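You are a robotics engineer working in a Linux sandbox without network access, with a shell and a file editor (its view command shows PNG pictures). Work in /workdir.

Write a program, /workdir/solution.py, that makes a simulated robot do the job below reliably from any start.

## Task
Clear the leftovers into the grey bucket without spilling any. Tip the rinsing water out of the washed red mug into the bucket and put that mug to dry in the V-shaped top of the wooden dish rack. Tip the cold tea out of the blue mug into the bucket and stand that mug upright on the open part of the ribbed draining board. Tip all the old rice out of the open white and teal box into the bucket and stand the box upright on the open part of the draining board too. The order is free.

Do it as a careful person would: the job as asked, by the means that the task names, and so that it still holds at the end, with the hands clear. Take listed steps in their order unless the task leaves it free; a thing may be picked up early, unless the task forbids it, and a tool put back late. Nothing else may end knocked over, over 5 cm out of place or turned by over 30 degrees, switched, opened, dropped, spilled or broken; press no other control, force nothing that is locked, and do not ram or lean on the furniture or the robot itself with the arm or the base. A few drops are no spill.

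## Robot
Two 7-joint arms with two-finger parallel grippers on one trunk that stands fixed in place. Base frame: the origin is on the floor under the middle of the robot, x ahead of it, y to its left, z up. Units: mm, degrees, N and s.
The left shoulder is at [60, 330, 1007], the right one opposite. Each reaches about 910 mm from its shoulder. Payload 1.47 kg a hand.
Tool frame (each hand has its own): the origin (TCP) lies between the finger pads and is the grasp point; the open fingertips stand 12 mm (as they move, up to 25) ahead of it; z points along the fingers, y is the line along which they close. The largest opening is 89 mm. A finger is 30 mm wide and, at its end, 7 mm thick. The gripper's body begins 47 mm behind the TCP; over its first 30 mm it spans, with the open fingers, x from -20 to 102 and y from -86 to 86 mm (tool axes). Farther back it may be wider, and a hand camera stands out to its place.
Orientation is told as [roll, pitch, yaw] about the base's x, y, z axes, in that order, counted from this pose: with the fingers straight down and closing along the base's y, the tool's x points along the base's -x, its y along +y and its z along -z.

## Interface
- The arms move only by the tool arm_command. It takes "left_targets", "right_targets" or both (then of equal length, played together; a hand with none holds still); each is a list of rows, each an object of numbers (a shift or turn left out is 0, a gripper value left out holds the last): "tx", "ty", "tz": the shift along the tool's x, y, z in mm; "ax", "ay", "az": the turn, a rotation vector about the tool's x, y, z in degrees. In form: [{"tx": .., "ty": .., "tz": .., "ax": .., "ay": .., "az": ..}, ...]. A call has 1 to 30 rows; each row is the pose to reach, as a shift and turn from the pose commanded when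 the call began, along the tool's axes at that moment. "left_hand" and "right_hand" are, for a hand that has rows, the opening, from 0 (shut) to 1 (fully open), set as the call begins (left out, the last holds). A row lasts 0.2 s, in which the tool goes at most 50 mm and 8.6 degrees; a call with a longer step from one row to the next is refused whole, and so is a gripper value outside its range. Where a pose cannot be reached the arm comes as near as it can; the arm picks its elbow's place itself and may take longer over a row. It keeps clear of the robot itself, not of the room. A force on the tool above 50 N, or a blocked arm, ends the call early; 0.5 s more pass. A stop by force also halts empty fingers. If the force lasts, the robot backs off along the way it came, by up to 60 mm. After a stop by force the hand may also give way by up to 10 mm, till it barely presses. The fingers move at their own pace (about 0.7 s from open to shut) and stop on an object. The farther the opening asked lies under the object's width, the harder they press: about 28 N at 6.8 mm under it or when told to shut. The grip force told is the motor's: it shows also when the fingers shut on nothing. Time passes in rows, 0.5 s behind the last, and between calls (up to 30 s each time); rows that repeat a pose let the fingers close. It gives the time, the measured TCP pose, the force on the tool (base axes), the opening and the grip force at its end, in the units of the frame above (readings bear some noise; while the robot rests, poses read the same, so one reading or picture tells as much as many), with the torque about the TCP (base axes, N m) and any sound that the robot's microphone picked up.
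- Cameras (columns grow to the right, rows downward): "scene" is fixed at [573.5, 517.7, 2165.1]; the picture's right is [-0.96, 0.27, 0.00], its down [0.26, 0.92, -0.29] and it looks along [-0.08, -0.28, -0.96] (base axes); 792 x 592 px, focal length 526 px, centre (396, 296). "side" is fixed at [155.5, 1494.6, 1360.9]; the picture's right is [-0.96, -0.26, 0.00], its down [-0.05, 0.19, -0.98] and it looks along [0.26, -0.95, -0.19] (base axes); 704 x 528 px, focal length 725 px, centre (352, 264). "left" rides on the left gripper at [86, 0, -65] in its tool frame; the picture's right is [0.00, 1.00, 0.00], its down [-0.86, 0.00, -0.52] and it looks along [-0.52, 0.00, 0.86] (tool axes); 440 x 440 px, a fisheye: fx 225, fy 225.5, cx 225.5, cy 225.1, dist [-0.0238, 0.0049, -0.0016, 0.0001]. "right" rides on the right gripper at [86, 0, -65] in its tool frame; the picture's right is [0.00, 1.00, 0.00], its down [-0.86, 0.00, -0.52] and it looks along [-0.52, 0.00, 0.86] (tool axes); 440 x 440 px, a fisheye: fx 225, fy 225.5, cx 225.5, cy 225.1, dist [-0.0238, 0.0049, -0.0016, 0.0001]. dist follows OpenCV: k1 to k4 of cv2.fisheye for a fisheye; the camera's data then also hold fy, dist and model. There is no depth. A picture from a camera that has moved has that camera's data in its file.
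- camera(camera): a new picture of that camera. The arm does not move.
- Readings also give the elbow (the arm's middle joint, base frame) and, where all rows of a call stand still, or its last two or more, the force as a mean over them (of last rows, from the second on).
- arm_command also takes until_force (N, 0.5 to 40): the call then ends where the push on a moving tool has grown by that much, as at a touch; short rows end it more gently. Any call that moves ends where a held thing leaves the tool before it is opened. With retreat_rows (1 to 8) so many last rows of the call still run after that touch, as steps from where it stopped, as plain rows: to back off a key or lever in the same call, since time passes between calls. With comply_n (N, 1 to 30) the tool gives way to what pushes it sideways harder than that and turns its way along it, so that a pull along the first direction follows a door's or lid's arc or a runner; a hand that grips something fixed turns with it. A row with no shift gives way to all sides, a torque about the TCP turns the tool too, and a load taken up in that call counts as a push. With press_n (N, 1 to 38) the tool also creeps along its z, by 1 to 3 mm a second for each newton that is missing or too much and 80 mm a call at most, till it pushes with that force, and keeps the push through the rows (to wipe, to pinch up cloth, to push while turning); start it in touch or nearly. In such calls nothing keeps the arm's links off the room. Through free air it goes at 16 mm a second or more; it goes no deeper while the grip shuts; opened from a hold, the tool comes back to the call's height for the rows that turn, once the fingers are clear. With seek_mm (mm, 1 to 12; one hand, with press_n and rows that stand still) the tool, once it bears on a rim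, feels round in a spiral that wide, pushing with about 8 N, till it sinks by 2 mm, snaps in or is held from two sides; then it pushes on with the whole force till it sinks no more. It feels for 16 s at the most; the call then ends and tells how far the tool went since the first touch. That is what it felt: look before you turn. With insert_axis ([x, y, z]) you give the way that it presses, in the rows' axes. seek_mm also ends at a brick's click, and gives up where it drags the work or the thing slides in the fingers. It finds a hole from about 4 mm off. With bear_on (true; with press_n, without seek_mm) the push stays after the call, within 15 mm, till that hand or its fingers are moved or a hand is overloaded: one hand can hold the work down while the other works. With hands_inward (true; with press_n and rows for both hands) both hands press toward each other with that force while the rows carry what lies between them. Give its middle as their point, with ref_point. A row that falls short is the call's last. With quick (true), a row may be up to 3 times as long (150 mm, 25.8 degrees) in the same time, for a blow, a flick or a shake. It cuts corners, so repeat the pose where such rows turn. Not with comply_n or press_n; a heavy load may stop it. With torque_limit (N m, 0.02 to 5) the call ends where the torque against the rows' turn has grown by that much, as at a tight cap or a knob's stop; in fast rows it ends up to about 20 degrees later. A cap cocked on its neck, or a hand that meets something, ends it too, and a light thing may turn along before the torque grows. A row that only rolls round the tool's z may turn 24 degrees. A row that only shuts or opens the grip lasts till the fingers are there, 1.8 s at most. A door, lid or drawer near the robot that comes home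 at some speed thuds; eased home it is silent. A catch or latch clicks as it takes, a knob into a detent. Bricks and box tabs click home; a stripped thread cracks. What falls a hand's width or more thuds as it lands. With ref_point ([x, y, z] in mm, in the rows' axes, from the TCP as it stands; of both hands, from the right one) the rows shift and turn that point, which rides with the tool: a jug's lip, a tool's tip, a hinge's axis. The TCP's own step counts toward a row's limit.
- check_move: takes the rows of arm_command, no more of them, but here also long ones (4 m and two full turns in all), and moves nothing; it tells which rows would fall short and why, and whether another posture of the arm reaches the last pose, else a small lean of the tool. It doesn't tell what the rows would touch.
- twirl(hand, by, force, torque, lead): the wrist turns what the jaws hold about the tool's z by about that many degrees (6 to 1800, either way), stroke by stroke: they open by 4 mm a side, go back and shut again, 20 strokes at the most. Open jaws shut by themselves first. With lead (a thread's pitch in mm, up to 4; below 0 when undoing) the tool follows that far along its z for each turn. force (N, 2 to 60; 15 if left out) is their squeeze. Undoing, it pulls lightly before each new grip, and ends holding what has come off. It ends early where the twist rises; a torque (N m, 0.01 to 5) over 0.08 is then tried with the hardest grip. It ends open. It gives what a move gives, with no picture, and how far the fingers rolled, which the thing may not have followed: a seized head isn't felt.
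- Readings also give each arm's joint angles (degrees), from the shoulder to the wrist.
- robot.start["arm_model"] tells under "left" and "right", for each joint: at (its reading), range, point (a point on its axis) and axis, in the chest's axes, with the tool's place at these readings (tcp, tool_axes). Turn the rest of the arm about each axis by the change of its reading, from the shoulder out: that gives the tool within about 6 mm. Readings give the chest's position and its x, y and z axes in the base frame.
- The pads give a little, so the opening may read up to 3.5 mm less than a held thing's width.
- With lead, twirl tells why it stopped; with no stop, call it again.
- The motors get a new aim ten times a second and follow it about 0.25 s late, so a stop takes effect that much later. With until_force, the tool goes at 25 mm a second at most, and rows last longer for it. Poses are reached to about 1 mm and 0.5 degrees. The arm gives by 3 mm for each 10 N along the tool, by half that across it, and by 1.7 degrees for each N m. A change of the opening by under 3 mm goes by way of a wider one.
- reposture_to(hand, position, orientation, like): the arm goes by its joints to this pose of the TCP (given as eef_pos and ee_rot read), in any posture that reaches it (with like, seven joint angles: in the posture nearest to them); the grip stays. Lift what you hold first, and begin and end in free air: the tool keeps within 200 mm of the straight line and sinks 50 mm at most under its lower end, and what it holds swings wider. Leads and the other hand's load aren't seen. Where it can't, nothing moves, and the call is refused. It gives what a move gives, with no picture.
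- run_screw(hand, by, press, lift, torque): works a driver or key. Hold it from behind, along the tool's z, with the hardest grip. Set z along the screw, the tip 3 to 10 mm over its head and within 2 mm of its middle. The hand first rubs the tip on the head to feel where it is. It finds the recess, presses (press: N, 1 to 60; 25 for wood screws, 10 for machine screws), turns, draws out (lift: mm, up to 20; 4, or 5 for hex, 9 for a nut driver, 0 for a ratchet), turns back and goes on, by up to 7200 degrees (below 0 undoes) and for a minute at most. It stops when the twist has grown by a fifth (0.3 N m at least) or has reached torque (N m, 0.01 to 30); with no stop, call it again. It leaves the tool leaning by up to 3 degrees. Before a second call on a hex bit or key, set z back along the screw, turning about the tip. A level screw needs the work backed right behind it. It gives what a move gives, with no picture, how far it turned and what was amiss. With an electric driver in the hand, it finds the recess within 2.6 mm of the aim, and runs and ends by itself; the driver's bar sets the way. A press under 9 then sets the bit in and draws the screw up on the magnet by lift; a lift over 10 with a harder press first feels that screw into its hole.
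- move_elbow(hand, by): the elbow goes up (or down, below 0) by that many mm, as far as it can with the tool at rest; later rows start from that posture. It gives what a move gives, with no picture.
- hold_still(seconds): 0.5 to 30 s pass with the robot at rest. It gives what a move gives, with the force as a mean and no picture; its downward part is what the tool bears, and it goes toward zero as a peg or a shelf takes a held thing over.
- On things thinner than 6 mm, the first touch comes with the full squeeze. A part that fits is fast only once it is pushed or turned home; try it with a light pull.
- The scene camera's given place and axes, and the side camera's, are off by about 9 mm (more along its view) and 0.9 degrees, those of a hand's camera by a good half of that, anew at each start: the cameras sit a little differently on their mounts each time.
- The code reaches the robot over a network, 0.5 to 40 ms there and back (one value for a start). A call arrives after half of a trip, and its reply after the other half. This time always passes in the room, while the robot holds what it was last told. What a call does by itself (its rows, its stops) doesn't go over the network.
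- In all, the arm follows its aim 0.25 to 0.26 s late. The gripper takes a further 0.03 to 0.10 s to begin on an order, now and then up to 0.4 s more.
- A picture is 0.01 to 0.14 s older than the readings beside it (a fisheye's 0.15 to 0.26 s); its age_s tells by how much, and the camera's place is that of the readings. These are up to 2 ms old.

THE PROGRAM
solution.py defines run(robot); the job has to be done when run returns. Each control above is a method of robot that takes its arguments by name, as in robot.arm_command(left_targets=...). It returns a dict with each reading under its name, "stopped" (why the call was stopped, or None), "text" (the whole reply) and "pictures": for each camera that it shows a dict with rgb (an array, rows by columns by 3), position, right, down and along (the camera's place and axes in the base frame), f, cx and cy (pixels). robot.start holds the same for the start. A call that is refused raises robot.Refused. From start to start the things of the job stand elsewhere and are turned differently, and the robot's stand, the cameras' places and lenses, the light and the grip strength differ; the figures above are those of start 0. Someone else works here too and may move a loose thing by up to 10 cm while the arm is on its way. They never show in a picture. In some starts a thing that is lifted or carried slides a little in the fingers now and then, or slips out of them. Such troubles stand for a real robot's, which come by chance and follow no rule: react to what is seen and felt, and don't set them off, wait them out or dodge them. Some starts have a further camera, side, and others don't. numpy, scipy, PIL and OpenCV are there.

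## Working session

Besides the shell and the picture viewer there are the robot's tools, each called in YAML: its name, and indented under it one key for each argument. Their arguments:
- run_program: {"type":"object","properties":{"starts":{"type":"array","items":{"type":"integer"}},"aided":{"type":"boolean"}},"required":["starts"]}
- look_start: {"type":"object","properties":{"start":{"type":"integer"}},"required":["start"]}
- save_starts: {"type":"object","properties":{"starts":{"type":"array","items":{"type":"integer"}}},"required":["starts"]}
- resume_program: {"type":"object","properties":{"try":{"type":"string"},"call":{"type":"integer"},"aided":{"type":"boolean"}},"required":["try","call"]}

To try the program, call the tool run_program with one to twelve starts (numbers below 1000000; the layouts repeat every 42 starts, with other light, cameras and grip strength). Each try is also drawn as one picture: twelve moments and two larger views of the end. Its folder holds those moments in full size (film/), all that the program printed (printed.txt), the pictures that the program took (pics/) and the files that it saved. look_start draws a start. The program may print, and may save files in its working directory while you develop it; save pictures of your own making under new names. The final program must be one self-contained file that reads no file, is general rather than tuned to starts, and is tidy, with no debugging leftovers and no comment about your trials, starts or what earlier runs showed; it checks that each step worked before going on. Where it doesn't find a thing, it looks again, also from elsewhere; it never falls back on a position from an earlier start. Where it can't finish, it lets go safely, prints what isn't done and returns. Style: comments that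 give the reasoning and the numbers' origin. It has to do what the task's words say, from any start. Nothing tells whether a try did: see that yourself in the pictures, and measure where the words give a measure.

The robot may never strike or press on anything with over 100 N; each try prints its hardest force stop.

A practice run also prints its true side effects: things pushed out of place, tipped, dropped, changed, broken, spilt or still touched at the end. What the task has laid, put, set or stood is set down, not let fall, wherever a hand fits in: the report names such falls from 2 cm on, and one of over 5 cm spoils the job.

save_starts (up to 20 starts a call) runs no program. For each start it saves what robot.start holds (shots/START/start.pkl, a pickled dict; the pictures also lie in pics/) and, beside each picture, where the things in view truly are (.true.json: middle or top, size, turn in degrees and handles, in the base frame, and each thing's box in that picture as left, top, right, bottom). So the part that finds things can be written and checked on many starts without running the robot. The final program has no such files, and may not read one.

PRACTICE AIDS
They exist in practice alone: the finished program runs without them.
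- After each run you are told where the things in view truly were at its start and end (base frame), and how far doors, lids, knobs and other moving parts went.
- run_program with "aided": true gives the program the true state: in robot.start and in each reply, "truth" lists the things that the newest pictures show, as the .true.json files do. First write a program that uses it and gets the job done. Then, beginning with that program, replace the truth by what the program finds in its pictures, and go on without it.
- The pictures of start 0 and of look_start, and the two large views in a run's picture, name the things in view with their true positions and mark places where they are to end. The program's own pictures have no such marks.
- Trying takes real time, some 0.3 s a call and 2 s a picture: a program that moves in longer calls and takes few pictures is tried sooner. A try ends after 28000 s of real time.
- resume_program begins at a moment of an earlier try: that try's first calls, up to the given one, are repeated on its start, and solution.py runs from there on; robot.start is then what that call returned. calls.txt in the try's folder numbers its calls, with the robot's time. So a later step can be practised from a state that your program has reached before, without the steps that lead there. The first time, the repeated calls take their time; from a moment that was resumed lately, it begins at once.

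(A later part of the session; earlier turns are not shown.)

```bash
cd /workdir; cat src/e_act.py src/f_job.py; cat devrun.py
```

```text
# --------------------------------------------------------------------------------------
# Driving an arm
# --------------------------------------------------------------------------------------

FINGERS_DOWN = np.diag([-1.0, 1.0, -1.0])     # the pose from which readings count their angles
FULL_OPENING, PINCH_OPENING = 89.0, 32.0


class Stopped(Exception):
    """A move ended before its last row."""


class Hand:
    """One arm with its gripper and camera. Both hands share the latest readings."""

    def __init__(self, robot, side, readings):
        self.robot, self.side, self.readings = robot, side, readings
        self.arm = Arm(robot.start, side)
        self.camera_shift = np.zeros(3)
        self.trail = []       # the waypoints that it has gone through since it last hopped

    def read(self, name):
        return np.array(self.readings[f"{self.side}_{name}"], float)

    @property
    def q(self):
        return self.read("joint angles")

    @property
    def tcp(self):
        return self.read("eef_pos")

    @property
    def axes(self):
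        return Rotation.from_euler("xyz", self.read("ee_rot"), degrees=True).as_matrix() @ FINGERS_DOWN

    @property
    def pose(self):
        """The measured pose, with its angles counted on from those of the last waypoint."""
        last, axes = self.trail[-1], self.axes
        lean = np.degrees(np.arccos(np.clip(-axes[2, 2], -1, 1)))
        heading = np.degrees(np.arctan2(axes[1, 2], axes[0, 2]))
        if lean < 5:
            heading, lean = last[3], last[4]
        rest = tool_axes(np.r_[0, 0, 0, heading, lean, 0]).T @ axes
        angles = np.array([heading, lean, np.degrees(np.arctan2(rest[1, 0], rest[0, 0]))])
        return np.r_[self.tcp, last[3:] + wrap(angles - last[3:])]

    def call(self, control, **arguments):
        reply = getattr(self.robot, control)(**arguments)
        self.readings.update(reply)
        return reply["stopped"]

    def rows(self, poses, **options):
        """Plays the poses, one to a row. They are counted from the measured pose, so the
        arm's sag does not add up from call to call."""
        tcp, axes = self.tcp, self.axes
        shifts = (poses[:, :3] - tcp) @ axes
        turns = Rotation.from_matrix(axes.T @ tool_axes(poses)).as_rotvec(degrees=True)
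        options[f"{self.side}_targets"] = [dict(zip(("tx", "ty", "tz", "ax", "ay", "az"), row.tolist()))
                                           for row in np.hstack([shifts, turns])]
        return self.call("arm_command", **options)

    def follow(self, waypoints, speed=170.0, rate=32.0, **options):
        """Goes through the waypoints, easing in and out of every leg so that nothing slops.
        speed (mm/s) and rate (degrees/s) are the peaks, 1.5 times the means."""
        for end in waypoints:
            start = self.trail[-1]
            if np.allclose(start, end):
                continue
            seconds = 1.5 * max(np.linalg.norm(end[:3] - start[:3]) / speed, leg_turn(start, end) / rate)
            parts = int(seconds // 5.4) + 1
            t = np.linspace(0, 1, int(seconds / parts / 0.2) + 3)[1:]
            for part in range(parts):
                share = (part + np.r_[t * t * (3 - 2 * t), 1]) / parts
                why = self.rows(start + share[:30, None] * (end - start), **options)
                if why or np.linalg.norm(self.tcp - start[:3] - share[-1] * (end - start)[:3]) > 12:
                    self.trail.append(self.pose)
                    raise Stopped(why or "the arm has left its path")
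            self.trail.append(end)

    def hop(self, goal):
        """Goes to a posture along the straight line in joint space, in stages so short that
        the arm has no other way to take. Gives False as soon as it leaves that line."""
        start, self.trail = self.q, []
        stages = int(np.abs((goal - start) * (1, 1, 1, 1, 0.7, 0.7, 0.35)).max() // 20) + 1
        for share in np.arange(1, stages + 1) / stages:
            q = start + share * (goal - start)
            tcp, tool = self.arm.forward(q[None])[:2]
            angles = Rotation.from_matrix(tool[0] @ FINGERS_DOWN).as_euler("xyz", degrees=True)
            why = self.call("reposture_to", hand=self.side, position=tcp[0].tolist(),
                            orientation=angles.tolist(), like=q.tolist())
            if why:
                raise Stopped(why)
            if self.off(q) > 45:
                NOTE("off", self.off(q), self.q, q)
                return False
        return True

    def off(self, posture):
        """How far any part of the arm is from where it would be in that posture."""
        here, there = self.arm.balls(np.array([self.q, posture]))[0]
        return np.linalg.norm(here - there, axis=1).max()

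    def grip(self, opening):
        """Five rows give the fingers time for their whole stroke."""
        self.call("arm_command", **{f"{self.side}_targets": [{}] * 5,
                                    f"{self.side}_hand": min(opening / FULL_OPENING, 1.0)})

    def touch_down(self, pose, doubt=30.0):
        """Lowers the load till it stands. It may have slid in the fingers, so the search
        begins well over the planned height; 3 N are well above the noise of the force."""
        self.follow([raised(pose, doubt)], speed=100)
        for _ in range(int((doubt + 20) // 33) + 1):
            why = self.rows(np.array([raised(self.trail[-1], -1.5 * row) for row in range(1, 23)]), until_force=3.0)
            self.trail.append(np.r_[self.tcp, pose[3:]])
            if why:
                return
        raise Stopped("there is nothing to set it on")

    def press_along(self, poses):
        """Goes through the poses while it bears down with 4 N. That makes up for their errors
        in height, and is a little more than it takes to swing a mug between the pads."""
        self.rows(poses, press_n=4.0, insert_axis=(-Z @ self.axes).tolist())
        self.trail.append(np.r_[self.tcp, poses[-1, 3:]])

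    def look(self, of="room"):
        """A picture is up to 0.26 s old, so the arm rests first."""
        self.call("hold_still", seconds=0.6)
        picture = self.robot.camera(camera=self.side)["pictures"][self.side]
        axes = self.axes @ CAMERA_AXES
        return View(picture, self.tcp + self.axes @ CAMERA_PLACE + axes @ self.camera_shift, axes, of)


# --------------------------------------------------------------------------------------
# The job
# --------------------------------------------------------------------------------------

# Postures in which the hands stay 300 mm over the worktop and between them see all of it.
# They rest close to their shoulders, out of each other's way.
REST = {"left": np.array([-35, -55, 0, 119, 0, 101, 0.0]), "right": np.array([10, -55, 0, 119, 0, 101, 0.0])}
SURVEY = [("left", (-45, -41, 0, 110, 0, 77, 0)), ("right", (38, -28, 0, 102, 0, 80, 0)),
          ("right", (22, -13, 0, 89, 0, 86, 0)), ("right", (8, -49, 0, 125, 0, 56, 0)), ("right", REST["right"]),
          ("left", (25, -41, 0, 110, 0, 84, 0)), ("left", (-10, -28, 0, 102, 0, 74, 0)), ("left", REST["left"])]
MOST_TRIES = 9        # for each thing; a regrasp, or finding it moved, takes one


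class Job:
    def __init__(self, robot):
        readings = dict(robot.start)
        self.robot, self.rng = robot, np.random.default_rng(0)
        self.hands = {side: Hand(robot, side, readings) for side in ("left", "right")}
        self.room = Room([Thing("red mug", "right", "red", is_mug=True, to_rack=True),
                          Thing("blue mug", "left", "blue", is_mug=True),
                          Thing("rice box", "left", "teal", is_mug=False)])

    def other(self, hand):
        return self.hands["left" if hand.side == "right" else "right"]

    def planner(self, hand, least_margin=0.0):
        other = self.other(hand)
        centres, radii = other.arm.balls(other.q[None])[:2]
        return Planner(hand.arm, self.room, (centres[0], radii), least_margin, self.rng)

    def travel(self, hand, posture):
        """Tells whether the hand got there. The elbow may end higher than it was asked to."""
        route = [posture] if hand.off(posture) < 20 else self.planner(hand).route(hand.q, posture)
        if route is None:
            return False
        return all(hand.hop(via) for via in route) or np.linalg.norm(hand.tcp - hand.arm.forward(posture[None])[0]) < 8

    def go(self, hand, posture):
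        """Takes the empty hand to a posture. Where the arm strays, the rest of the way is planned
        anew; where that does not help, it goes by one of the high postures of the survey."""
        for detour in [None] * 3 + [np.array(q, float) for side, q in SURVEY if side == hand.side]:
            try:
                if detour is not None:
                    self.travel(hand, detour)
                if self.travel(hand, posture):
                    return
            except self.robot.Refused:
                continue
        raise Stopped("the arm has no free way")

    def rest(self, hand):
        if np.abs(hand.q - REST[hand.side]).max() > 10:
            self.go(hand, REST[hand.side])

    def survey(self):
        """Finds the sink, the bucket and the rack, which all planning needs, and then the
        things. If one of the three is missed, the round is made again a little aside."""
        room, views = self.room, {"left": [], "right": []}
        for aside in (0, 8, -8):
            for side, posture in SURVEY:
                self.hands[side].hop(np.add(posture, (aside, 0, 0, 0, 0, aside / 2, 0)))
                views[side].append(self.hands[side].look())
            for side, hand in self.hands.items():
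                change = camera_shift([view.picture for view in views[side]]) - hand.camera_shift
                hand.camera_shift += change
                for view in views[side]:
                    view.eye = view.eye + view.axes @ change
            every = views["left"] + views["right"]
            room.sink = find_sink(every)
            if room.sink:
                room.bucket = find_bucket(every, room.sink.outward(BASIN_MIDDLE), 110)
                room.rack = find_rack(views["right"], room.sink.outward(RACK_MIDDLE), 130)
            if room.sink and room.bucket and room.rack:
                for thing in room.things:
                    thing.place = find_thing(thing, views[thing.hand], room.sink.outward([*thing.home[0], 0]), 250)
                return True
        return False

    def seek(self, hand, target, find):
        """Looks at the target from one place after another, till find gives something. A hand
        that has just been at work there has it in sight already."""
        views = []
        for count in range(3):
            if count or not hand.trail or np.linalg.norm(hand.tcp - target) > 2 * STANDOFF:
                posture = self.planner(hand, 0.3).viewpoint(target, hand.q, [view.eye for view in views])
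                if posture is None:
                    break
                self.go(hand, posture)
            views.append(hand.look())
            found = find(views)
            if found:
                return found
        return None

    def locate(self, thing, near=None):
        """Looks for a thing where it should be, and then on all the surfaces it may be on."""
        homes = [self.room.sink.outward([*middle, 0]) for middle in (thing.home[0], BOARD_MIDDLE)]
        place = None
        for spot, half in ([] if near is None else [(near, 130)]) + [(home, 220) for home in homes[:2 - thing.to_rack]]:
            place = place or self.seek(self.hands[thing.hand], np.r_[spot[:2], COUNTER_Z + thing.height],
                                       lambda views: find_thing(thing, views, spot, half))
        thing.place = place

    def plan(self, things):
        """The first of the things that can be done in one hold, else one that can be set down
        for a better hold. Narrow plans are taken only if there are no others."""
        for least_margin in (0.12, 0.0):
            for way in (Planner.direct, Planner.regrasp, Planner.clear):
                for thing in things:
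                    if way is Planner.clear and thing.clearings >= (1 if least_margin else 3):
                        continue
                    hand = self.hands[thing.hand]
                    plan = way(self.planner(hand, least_margin), thing, hand.q)
                    if plan:
                        thing.clearings += way is Planner.clear
                        return thing, plan
        return things[0], None

    def holds(self, thing, plan):
        """By the squeeze and the opening; the pads give by up to 3.5 mm."""
        hand = self.hands[thing.hand]
        least, most = (1.2, 14) if pinches(plan.hold) else (thing.width - 9, thing.width + 5)
        return hand.read("grip_force") > 5 and least < hand.read("grip_width") < most

    def here(self, hand, plan):
        return Candidates(hand.q[None], hand.trail[-1][None], plan.hold[None])

    def take(self, thing, plan):
        """Takes the thing if it is still where it was seen; someone may have moved it."""
        hand, planned = self.hands[thing.hand], thing.place
        hand.trail = []
        self.go(hand, plan.posture)
        hand.trail = [plan.stages["take"][0]]
        seen = find_thing(thing, [hand.look()], planned.point, 130)
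        if seen is None or seen.apart(planned) > 12 or abs(wrap(seen.yaw - planned.yaw)) > (12 if thing.is_mug else 5):
            print(f"The {thing.name} is not where it was.")
            thing.place, hand.trail = seen or planned, []
            self.locate(thing, thing.place.point)
            return False
        if hand.off(plan.posture) > 30 and not self.replan(thing, plan, tuple(plan.stages)):
            return False
        thing.place = seen
        if thing.is_mug:
            # A mug is round, so the hand need not follow a small turn.
            plan.hold[4] += wrap(seen.yaw - planned.yaw)
            seen = Place(seen.x, seen.y, planned.yaw)
        for stage in list(plan.stages)[:3]:
            plan.stages[stage] = carried_along(plan.stages[stage], planned, seen)
        standoff, grasp = plan.stages.pop("take")
        if pinches(plan.hold):
            hand.grip(PINCH_OPENING)
        hand.follow([standoff], speed=60)
        hand.follow([grasp], speed=40, until_force=6.0)
        hand.grip(0)
        if not self.holds(thing, plan):
            raise Stopped("the fingers have not closed on it")
        hand.trail = [grasp]
        return True

    def replan(self, thing, plan, stages):
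        """New waypoints for these stages, from where the hand is. Tells whether there are any."""
        hand = self.hands[thing.hand]
        new = self.planner(hand).choose(thing, self.here(hand, plan), stages)
        NOTE("replan", stages, new and new.merit)
        if new:
            plan.stages = new.stages
        return new is not None

    def plan_retreat(self, thing, plan):
        """The hold no longer allows the rest, so the thing is to be set down for a new one,
        by choice where it came from. A tilted thing is first righted over the bucket."""
        thing.better_places = np.vstack([(thing.place.x, thing.place.y, thing.place.yaw, -1.0),
                                         self.planner(self.hands[thing.hand]).open_places(thing)])
        first = "right" if self.tilt(thing, plan) > 20 else "hoist"
        if not self.replan(thing, plan, (first, "shift", "stand")):
            raise Stopped("there is no way on in this hold")

    def check_hold(self, thing, plan):
        """Sees how the thing sits in the fingers now. Gives whether it has slid by more than
        the measure's error (4 mm, 4 degrees), and a view of what it leaves free."""
        hand = self.hands[thing.hand]
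        if not self.holds(thing, plan):
            raise Stopped("it has slipped out")
        if pinches(plan.hold):
            return False, None
        view = hand.look("load")
        hold = measure_hold(thing, view, hand.tcp, hand.axes, plan.hold)
        slid = hold is not None and np.abs(hold - plan.hold).max() > 6
        if slid:
            print(f"The {thing.name} has moved in the fingers.")
            plan.hold = hold
        return slid, view.without(in_hand(thing.points * (1.1, 1.1, 1), plan.hold[None])[0] @ hand.axes.T + hand.tcp)

    def tilt(self, thing, plan):
        foot, top = in_hand(np.array([0 * Z, Z]), plan.hold[None])[0] @ self.hands[thing.hand].axes.T
        return np.degrees(np.arccos(np.clip((top - foot)[2], -1, 1)))

    def pass_stage(self, thing, plan, stage, path):
        """Plays a stage and looks. Gives whether the thing has slid, or the bucket or the rack
        below it has been moved, so that the plan no longer fits."""
        hand, room = self.hands[thing.hand], self.room
        hand.follow(path[1:], speed=100 if stage in ("unseat", "lift", "hoist") else 170, rate=20 if stage == "tip" else 32)
        NOTE("stage", stage)
        changed, view = self.check_hold(thing, plan)
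        if stage in ("unseat", "lift", "hoist") and plan.hold[3] > thing.highest_hold:
            raise Stopped("it hangs by its rim")
        if stage == "tip" and self.tilt(thing, plan) > thing.tilt - TILT_TO_SPARE:
            # Time for the last drops or grains to leave.
            hand.call("hold_still", seconds=2.5)
            thing.emptied = True
        if stage == "to_bucket" and (bucket := track_bucket(view, room)):
            room.bucket, changed = bucket, True
        if stage == "to_rack" and (rack := track_rack(view, room.rack)):
            room.rack, changed = rack, True
        return changed

    def carry(self, thing, plan):
        """Takes the held thing through the stages. What no longer fits is planned anew."""
        for _ in range(24):
            stages = tuple(plan.stages)
            stage, path = stages[0], plan.stages.pop(stages[0])
            if stage == "stand":
                return self.stand(thing, plan, path[1])
            if stage == "lay":
                if self.lay(thing, plan, path):
                    return None
                changed, stages = True, ("to_rack", "lay")
            else:
                changed = self.pass_stage(thing, plan, stage, path)
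                if stage == "tip" and not thing.emptied:
                    changed = True
                elif stage not in ("to_bucket", "to_rack", "to_board", "shift"):
                    stages = stages[1:]
            if changed and not self.replan(thing, plan, stages):
                self.plan_retreat(thing, plan)
        raise Stopped("it keeps sliding")

    def let_go(self, hand, opening):
        hand.grip(opening)
        hand.follow([backed_off(hand.trail[-1], STANDOFF)], speed=70)
        hand.grip(FULL_OPENING)

    def stand(self, thing, plan, pose, doubt=30.0):
        """Sets the thing down, lets go and draws the hand back along its fingers."""
        hand = self.hands[thing.hand]
        hand.touch_down(pose, doubt)
        NOTE("down", hand.tcp - pose[:3])
        foot = pose[:3] + level(pose[3]) * plan.hold[2]
        thing.place = Place(foot[0], foot[1], pose[3] + plan.hold[4])
        self.let_go(hand, PINCH_OPENING if pinches(plan.hold) else FULL_OPENING)

    def lay(self, thing, plan, path):
        """Lets the mug go in the V only if it lies level there, else lifts it out again."""
        hand, (over, touch, _, down, _) = self.hands[thing.hand], path
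        # Swinging down brings the foot up to 55 mm lower.
        hand.touch_down(touch, max(down[2] + 60 - touch[2], 25))
        NOTE("down", hand.tcp - touch[:3])
        slid = self.check_hold(thing, plan)[0]
        if not slid and self.tilt(thing, plan) < 80:
            arc = np.array([hinged(down, plan.hold, share) for share in np.linspace(1, 0, 28)])
            hand.press_along(arc + hand.trail[-1] - arc[0])
            NOTE("arc", hand.tcp - down[:3], hand.read("force"))
            self.check_hold(thing, plan)
        if self.tilt(thing, plan) < 78:
            hand.follow([np.r_[hand.tcp[:2], over[2:]]], speed=100)
            return False
        # In the V the fingers open only as far as they must, and clear of the slats.
        hand.follow([raised(hand.trail[-1], 3)])
        thing.place = None
        self.let_go(hand, thing.width + 6)
        return True

    def put_back(self, thing, plan):
        """The thing goes back the way it came, which is known to be free. If even that is
        barred, it is set down on whatever is under it."""
        hand = self.hands[thing.hand]
        foot, heading = thing.place.point, hand.trail[0][3]
        try:
            hand.follow(hand.trail[-2:0:-1])
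        except Stopped:
            heading = hand.trail[-1][3]
            foot = np.r_[hand.tcp[:2], COUNTER_Z] + level(heading) * plan.hold[2]
        down = holding_pose(foot, [heading], plan.hold[None])[0]
        self.stand(thing, plan, down, doubt=max(hand.tcp[2] - down[2], 0))

    def withdraw(self, thing, plan):
        """Opens the fingers and draws them back, as far as there is room."""
        hand = self.hands[thing.hand]
        hand.grip(PINCH_OPENING if pinches(plan.hold) else FULL_OPENING)
        ways, (distance,) = self.here(hand, plan).branch(mesh([STANDOFF, 60, 30]))
        ways = self.planner(hand, -0.3).advance(ways, backed_off(ways.pose, distance[:, None]),
                                                skip=(thing.name, "rack"), low=True)
        hand.follow(ways.pose[:1], speed=70)
        hand.grip(FULL_OPENING)

    def recover(self, thing, plan):
        """After a stop the hand is got free, and the thing is sought where it was last."""
        hand = self.hands[thing.hand]
        if hand.trail and self.holds(thing, plan):
            with contextlib.suppress(Stopped):
                self.put_back(thing, plan)
                return self.locate(thing, thing.place.point)
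        last = hand.tcp if hand.trail else thing.place.point
        if hand.trail:
            self.withdraw(thing, plan)
        self.locate(thing, last)

    def inspect(self, thing):
        """Sees whether the thing is where it is to end."""
        hand, room = self.hands[thing.hand], self.room
        if thing.to_rack and thing.place is None:
            seat = room.rack.outward([-60, *SEAT])
            thing.done = thing.emptied and bool(self.seek(hand, seat, lambda views: lies_in_rack(thing, views, room.rack)))
            return
        self.locate(thing, thing.place.point)
        thing.done = False
        if thing.place and thing.emptied and not thing.to_rack:
            foot = room.sink.inward(thing.place.outward(thing.points[thing.points[:, 2] == 0]))
            thing.done = bool((np.abs(foot[:, :2] - BOARD_MIDDLE) < BOARD_HALF + 6).all())

    def attempt(self, things):
        hand = self.hands[things[0].hand]
        self.rest(self.other(hand))
        for thing in things:
            if thing.place is None:
                thing.tries += 1
                self.locate(thing)
        things = [thing for thing in things if thing.place]
        if not things:
            return
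        thing, plan = self.plan(things)
        thing.tries += 1
        if plan is None:
            print(f"No way to take the {thing.name} was found.")
            thing.tries += 2
            return self.locate(thing, thing.place.point)
        NOTE("plan", thing.name, plan.hold, plan.merit, list(plan.stages))
        try:
            if self.take(thing, plan):
                self.carry(thing, plan)
            else:
                return
        except (Stopped, self.robot.Refused) as why:
            print(f"Stopped with the {thing.name}: {why}")
            return self.recover(thing, plan)
        self.inspect(thing)

    def work(self):
        """The red mug goes first, as it stands on the board that the others need."""
        for side in ("right", "left"):
            while things := [thing for thing in self.room.things
                             if thing.hand == side and not thing.done and thing.tries < MOST_TRIES]:
                try:
                    self.attempt(things)
                except (Stopped, self.robot.Refused) as why:
                    print(f"Stopped: {why}")
                    things[0].tries += 1
            self.rest(self.hands[side])


def run(robot):
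    job = Job(robot)
    try:
        if job.survey():
            job.work()
        else:
            print("The sink, the bucket or the rack was not found.")
    except (Stopped, robot.Refused) as why:
        print(f"Stopped: {why}")
    for thing in job.room.things:
        print(f"The {thing.name} is " + ("emptied and in its place." if thing.done else
                                         "emptied but not in its place." if thing.emptied else "not emptied."))

import pickle,traceback
np.set_printoptions(precision=1,suppress=True,linewidth=220)
import builtins
_f=[]
def dprint(*a):
    if not _f: _f.append(open('dev.txt','w'))
    builtins.print(*a,file=_f[0],flush=True)
def print(*a): dprint(*a); builtins.print(*a)
class Logged:
    def __init__(s,robot): s._r=robot; s.start=robot.start; s.Refused=robot.Refused; s.log=[('start',None,robot.start)]; s.T={}; s.rd=dict(robot.start); s.see(robot.start)
    def see(s,o):
        used=[]
        for t in sorted(o.get('truth',[]),key=lambda t:min([np.linalg.norm(np.array(t.get('centre',[0,0,0]))-v[0]) for v in s.T.values()] or [0])):
            n=t['name']; c=np.array(t.get('centre',t.get('top',[0,0,0])))
            if n=='mug':
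                n='red' if c[1]<100 and 'red' not in s.T else 'blue' if c[1]>100 and 'blue' not in s.T else min([k for k in ('red','blue') if k in s.T and k not in used] or ['red'],key=lambda k:np.linalg.norm(s.T[k][0]-c)); used.append(n)
            elif n not in('fragrant rice box','bucket','dish rack') or (n=='dish rack' and 'top' not in t): continue
            if n in s.T:
                c0,y0,t0=s.T[n]; held=any(s.rd[h+'_grip_force']>5 and np.linalg.norm(np.array(s.rd[h+'_eef_pos'])-c)<130 for h in('left','right'))
                if not held and (np.linalg.norm(c-c0)>3 or abs(wrap(t.get('yaw',0)-y0))>4): dprint('  [moved]',len(s.log)-1,n,c0,y0,t0,'->',c,t.get('yaw'),t.get('tilt'),'L',s.rd['left_eef_pos'],'R',s.rd['right_eef_pos'])
            s.T[n]=(c,t.get('yaw',0),t.get('tilt'))
    def __getattr__(s,n):
        def f(**k):
            try: o=getattr(s._r,n)(**k)
            except s._r.Refused as e: print('REFUSED',n,e); raise
            s.log.append((n,k,o)); s.rd.update(o); s.see(o)
            if o.get('stopped') and 'as much as was asked' not in o['stopped']: dprint('  [stopped]',len(s.log)-1,n,o['stopped'])
            for l in o.get('text','').split('\n'):
                if 'sound' in l.lower() or 'heard' in l.lower() or 'microphone' in l.lower(): dprint('  [sound]',len(s.log)-1,l)
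            return o
        return f
_run=run
def run(robot):
    global NOTE
    robot=Logged(robot)
    def NOTE(*a):
        dprint(len(robot.log)-1,f"t{robot.rd['time_s']:.0f}",*[f'({x.x:.1f},{x.y:.1f},{x.yaw:.1f})' if isinstance(x,Place) else f'{x:.2f}' if isinstance(x,(float,np.floating)) else x for x in a],*([robot.rd['left_grip_width'],robot.rd['right_grip_width']] if a[0] in('stage','down') else []))
    try: _run(robot)
    except Exception: print(traceback.format_exc())
    finally: pickle.dump(robot.log,open('log.pkl','wb'))
```

```bash
cd /workdir; ls; ls runs* 2>/dev/null | tail -30; cat chk.py
```

```text
__pycache__
bench.py
body.py
both.sh
build.py
calls.py
chk.py
core.py
dev.py
devlog.py
devrun.py
draw.py
exp3.py
exp4.py
exp5.py
hb.py
held.py
hops.py
kin.py
lg.py
look.py
mem.py
mkviews.py
mont.py
o1.txt
o2.txt
pics
prof.py
rp.py
runs
shots
solution.py
src
src_v1
src_v2
start0
summ.py
sv.py
t1.out
t1.py
t2.py
t3.py
t4.py
t5.py
tr.py
truth.py
v
vis.py
why.py
x1.py
x2.py
x3.py
x4.py
x5.py
xlib.py
011_start12
011_start4
011_start5
011_start6
011_start7
011_start8
011_start9
012_start0
013_start0
013_start5
014_start0
014_start5
015_start11
015_start13
015_start14
015_start7
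016_start11
016_start14
016_start7
017_start16
018_start15
018_start17
018_start18
018_start19
018_start20
018_start21
018_start22
018_start23
018_start24
018_start25
# chk.py RUNPREFIX : independent check of runs: sheet of in-hand pictures after pouring + the end; scores; truth if aided
from dev import *
import sys,re
rows=[]
for path in sorted(sum([glob.glob(f'runs/{a}*') for a in sys.argv[1:]],[]),key=lambda r:(r[:8],int(r.split('start')[1]))):
    run=path[5:]; log=pickle.load(open(f'{path}/log.pkl','rb')); L=open(f'{path}/dev.txt').read().split('\n'); out=run[1:]; ims={}; name=None
    for l in L:
        m=re.match(r'(\d+) t\d+ plan (\w+)',l)
        if m: name=m[2]
        m=re.match(r'(\d+) t\d+ stage (to_rack|to_board)',l)
        if m:
            o=log[int(m[1])+2][2].get('pictures',{})
            for p in o.values(): ims[name]=np.asarray(p['rgb'])[110:370,125:325,::-1]
    end=cv2.imread(sorted(glob.glob(f'{path}/film/*.png'))[-1]); p=log[0][2]['pictures']['scene']; K=[float(x) for x in re.search(r'sink \(([^)]*)',''.join(L))[1].split(',')]
    d=(np.array([K[0]+280,K[1]-600,980])-p['position'])@cam_axes(p); u=(d[:2]/d[2]*p['f']+(p['cx'],p['cy']))*400/592+(52,0); k=p['f']/d[2]*400/592
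    e=cv2.resize(cv2.getRectSubPix(end,(int(760*k),int(1100*k)),tuple(map(float,u))),(180,260),interpolation=cv2.INTER_CUBIC)
    gam=lambda x:(255*(x/255.)**.6).astype(np.uint8)
    rows.append(label(cv2.resize(np.hstack([gam(ims.get(n,np.zeros((260,200,3)))) for n in('red','blue','rice')]+[e]),None,fx=.8,fy=.8,interpolation=cv2.INTER_AREA),run))
    f=lambda pat:min([float(x) for l in L for x in re.findall(pat,l)] or [0])
    out+=' min: mug %.2f box %.2f hold %.2f lie %.2f'%(f(r'find \w+ mug \S+ (\S+)'),f(r'find rice box \S+ (\S+)'),f(r' hold \[.*\] (\S+)'),f(r'lying \[.*\] (\S+)'))
    out+=' plans %d offs %d'%(sum(' plan ' in l for l in L),sum(' off ' in l for l in L))
    T={}
    for t,a,o in log:
        for x in o.get('truth',[]):
            n=x['name']
            if n=='mug' and 'centre' in x: n='red' if x['centre'][2]>1080 and x['tilt']>70 and x['centre'][1]<-300 else 'blue' if x['centre'][2]<960 and x['centre'][1]<50 and 'red' in T else None
            if n and (n!='dish rack' or 'top' in x): T[n]=x
    if 'red' in T and 'blue' in T:
        st,room=load(start_of(run)%42); r=room.rack.inward(np.array(T['red']['centre'])); out+=f" red {r.round().astype(int)} t{T['red']['tilt']}"
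        for n,t in(('blue',room.things[2]),('fragrant rice box',room.things[1])):
            x=T[n]; c=np.array(x['centre'])-(19*level(x['yaw']) if n=='blue' else 0); foot=room.sink.inward(Place(c[0],c[1],x['yaw']).outward(t.points[t.points[:,2]==0]))
            out+=f" {n[-4:]} in{(BOARD_HALF-np.abs(foot[:,:2]-BOARD_MIDDLE)).min():.0f} t{x['tilt']}"
    print(out)
    for l in L:
        if '[sound]' in l or '[stopped]' in l or 'Traceback' in l or 'REFUSED' in l: print('   ',l[:120])
sheet(rows,2)
```

```bash
cd /workdir; for r in runs/016* runs/018*; do echo $r; grep -E "find " $r/dev.txt | awk '{printf "%s:%s:%s:%s(%s) ", $1,$4,$7,$8,$9}'; echo; done
```

```text
runs/016_start11
38:red:0.47:4.23(2.95) 38:blue:0.50:2.53(1.56) 38:rice:0.47:() 44:red:0.43:1.51(0.96) 59:red:0.44:1.50(0.92) 65:red:0.36:1.00(0.87) 139:blue:0.36:0.95(0.91) 177:blue:0.30:0.95(0.91) 190:rice:0.39:() 225:rice:0.36:() 
runs/016_start14
38:red:0.47:4.42(2.88) 38:blue:0.44:2.16(2.13) 38:rice:0.54:() 43:red:0.36:0.63(0.20) 63:red:0.36:0.48(0.22) 69:red:0.34:0.97(0.86) 93:red:0.32:0.96(0.93) 97:red:0.34:0.97(0.87) 142:blue:0.34:0.94(0.93) 177:blue:0.27:0.95(0.87) 184:rice:0.42:() 225:rice:0.39:() 
runs/016_start7
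38:red:0.47:4.60(1.97) 38:blue:0.45:1.20(1.19) 38:rice:0.55:() 47:red:0.41:1.12(0.73) 67:red:0.37:1.24(0.82) 76:red:0.31:1.00(0.94) 127:blue:0.37:0.94(0.94) 162:blue:0.25:0.99(0.99) 172:rice:0.41:() 207:rice:0.36:() 
runs/018_start15
38:red:0.43:3.80(2.41) 38:blue:0.43:1.54(1.44) 38:rice:0.53:() 48:red:0.32:1.01(0.86) 94:blue:0.34:0.38(0.38) 129:blue:0.27:0.37(0.37) 138:rice:0.45:() 157:rice:0.42:() 166:rice:0.37:() 201:rice:0.32:() 
runs/018_start17
35:red:0.51:5.88(2.79) 35:blue:0.43:1.88(1.66) 35:rice:0.53:() 43:red:0.35:0.54(0.54) 62:red:0.32:0.52(0.52) 73:red:0.34:0.99(0.86) 119:blue:0.34:0.33(0.33) 154:blue:0.25:0.38(0.35) 162:rice:0.39:() 181:rice:0.46:() 187:rice:0.38:() 222:rice:0.34:() 
runs/018_start18
38:red:0.43:3.21(2.06) 38:blue:0.39:0.92(0.70) 38:rice:0.53:() 44:red:0.29:0.91(0.91) 64:red:0.28:0.86(0.86) 68:red:0.31:0.99(0.86) 115:blue:0.29:0.96(0.92) 150:blue:0.19:0.94(0.93) 160:rice:0.42:() 195:rice:0.41:() 
runs/018_start19
38:red:0.43:5.19(2.36) 38:blue:0.49:1.26(0.96) 38:rice:0.54:() 43:red:0.36:1.03(0.97) 91:blue:0.38:0.37(0.37) 126:blue:0.27:0.40(0.34) 135:rice:0.42:() 170:rice:0.43:() 
runs/018_start20
37:red:0.45:3.96(2.06) 37:blue:0.42:1.55(1.50) 37:rice:0.47:() 44:red:0.38:1.24(0.90) 64:red:0.42:1.40(0.88) 72:red:0.33:0.96(0.88) 117:blue:0.32:0.99(0.95) 152:blue:0.24:0.94(0.90) 161:rice:0.42:() 198:rice:0.38:() 
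runs/018_start21
38:red:0.48:4.36(1.39) 38:blue:0.49:3.12(1.84) 38:rice:0.57:() 43:red:0.38:0.97(0.90) 91:blue:0.34:0.93(0.90) 127:blue:0.26:0.97(0.94) 136:rice:0.43:() 171:rice:0.43:() 
runs/018_start22
38:red:0.50:4.37(2.73) 38:blue:0.43:1.32(1.14) 38:rice:0.56:() 43:red:0.40:0.59(0.24) 62:red:0.37:0.47(0.20) 69:red:0.36:1.02(0.85) 116:blue:0.37:0.91(0.91) 151:blue:0.26:0.98(0.97) 170:rice:0.40:() 205:rice:0.35:() 
runs/018_start23
38:red:0.45:3.55(2.79) 38:blue:0.47:2.29(2.17) 38:rice:0.55:() 46:red:0.41:0.82(0.31) 65:red:0.32:0.65(0.33) 70:red:0.33:0.98(0.86) 117:blue:0.35:0.37(0.37) 152:blue:0.28:0.42(0.39) 164:rice:0.38:() 199:rice:0.34:() 
runs/018_start24
39:red:0.46:4.78(2.39) 39:blue:0.44:2.20(1.88) 39:rice:0.57:() 44:red:0.33:0.96(0.86) 89:blue:0.37:0.92(0.87) 124:blue:0.25:0.94(0.89) 133:rice:0.43:() 168:rice:0.39:() 
runs/018_start25
37:red:0.45:3.87(2.39) 37:blue:0.38:2.15(1.93) 37:rice:0.55:() 43:red:0.25:0.98(0.92) 55:red:0.25:0.97(0.91) 59:red:0.27:1.03(0.99) 102:blue:0.31:0.93(0.93) 137:blue:0.23:0.95(0.93) 148:rice:0.45:() 171:rice:0.44:() 180:rice:0.36:() 216:rice:0.34:() 
```

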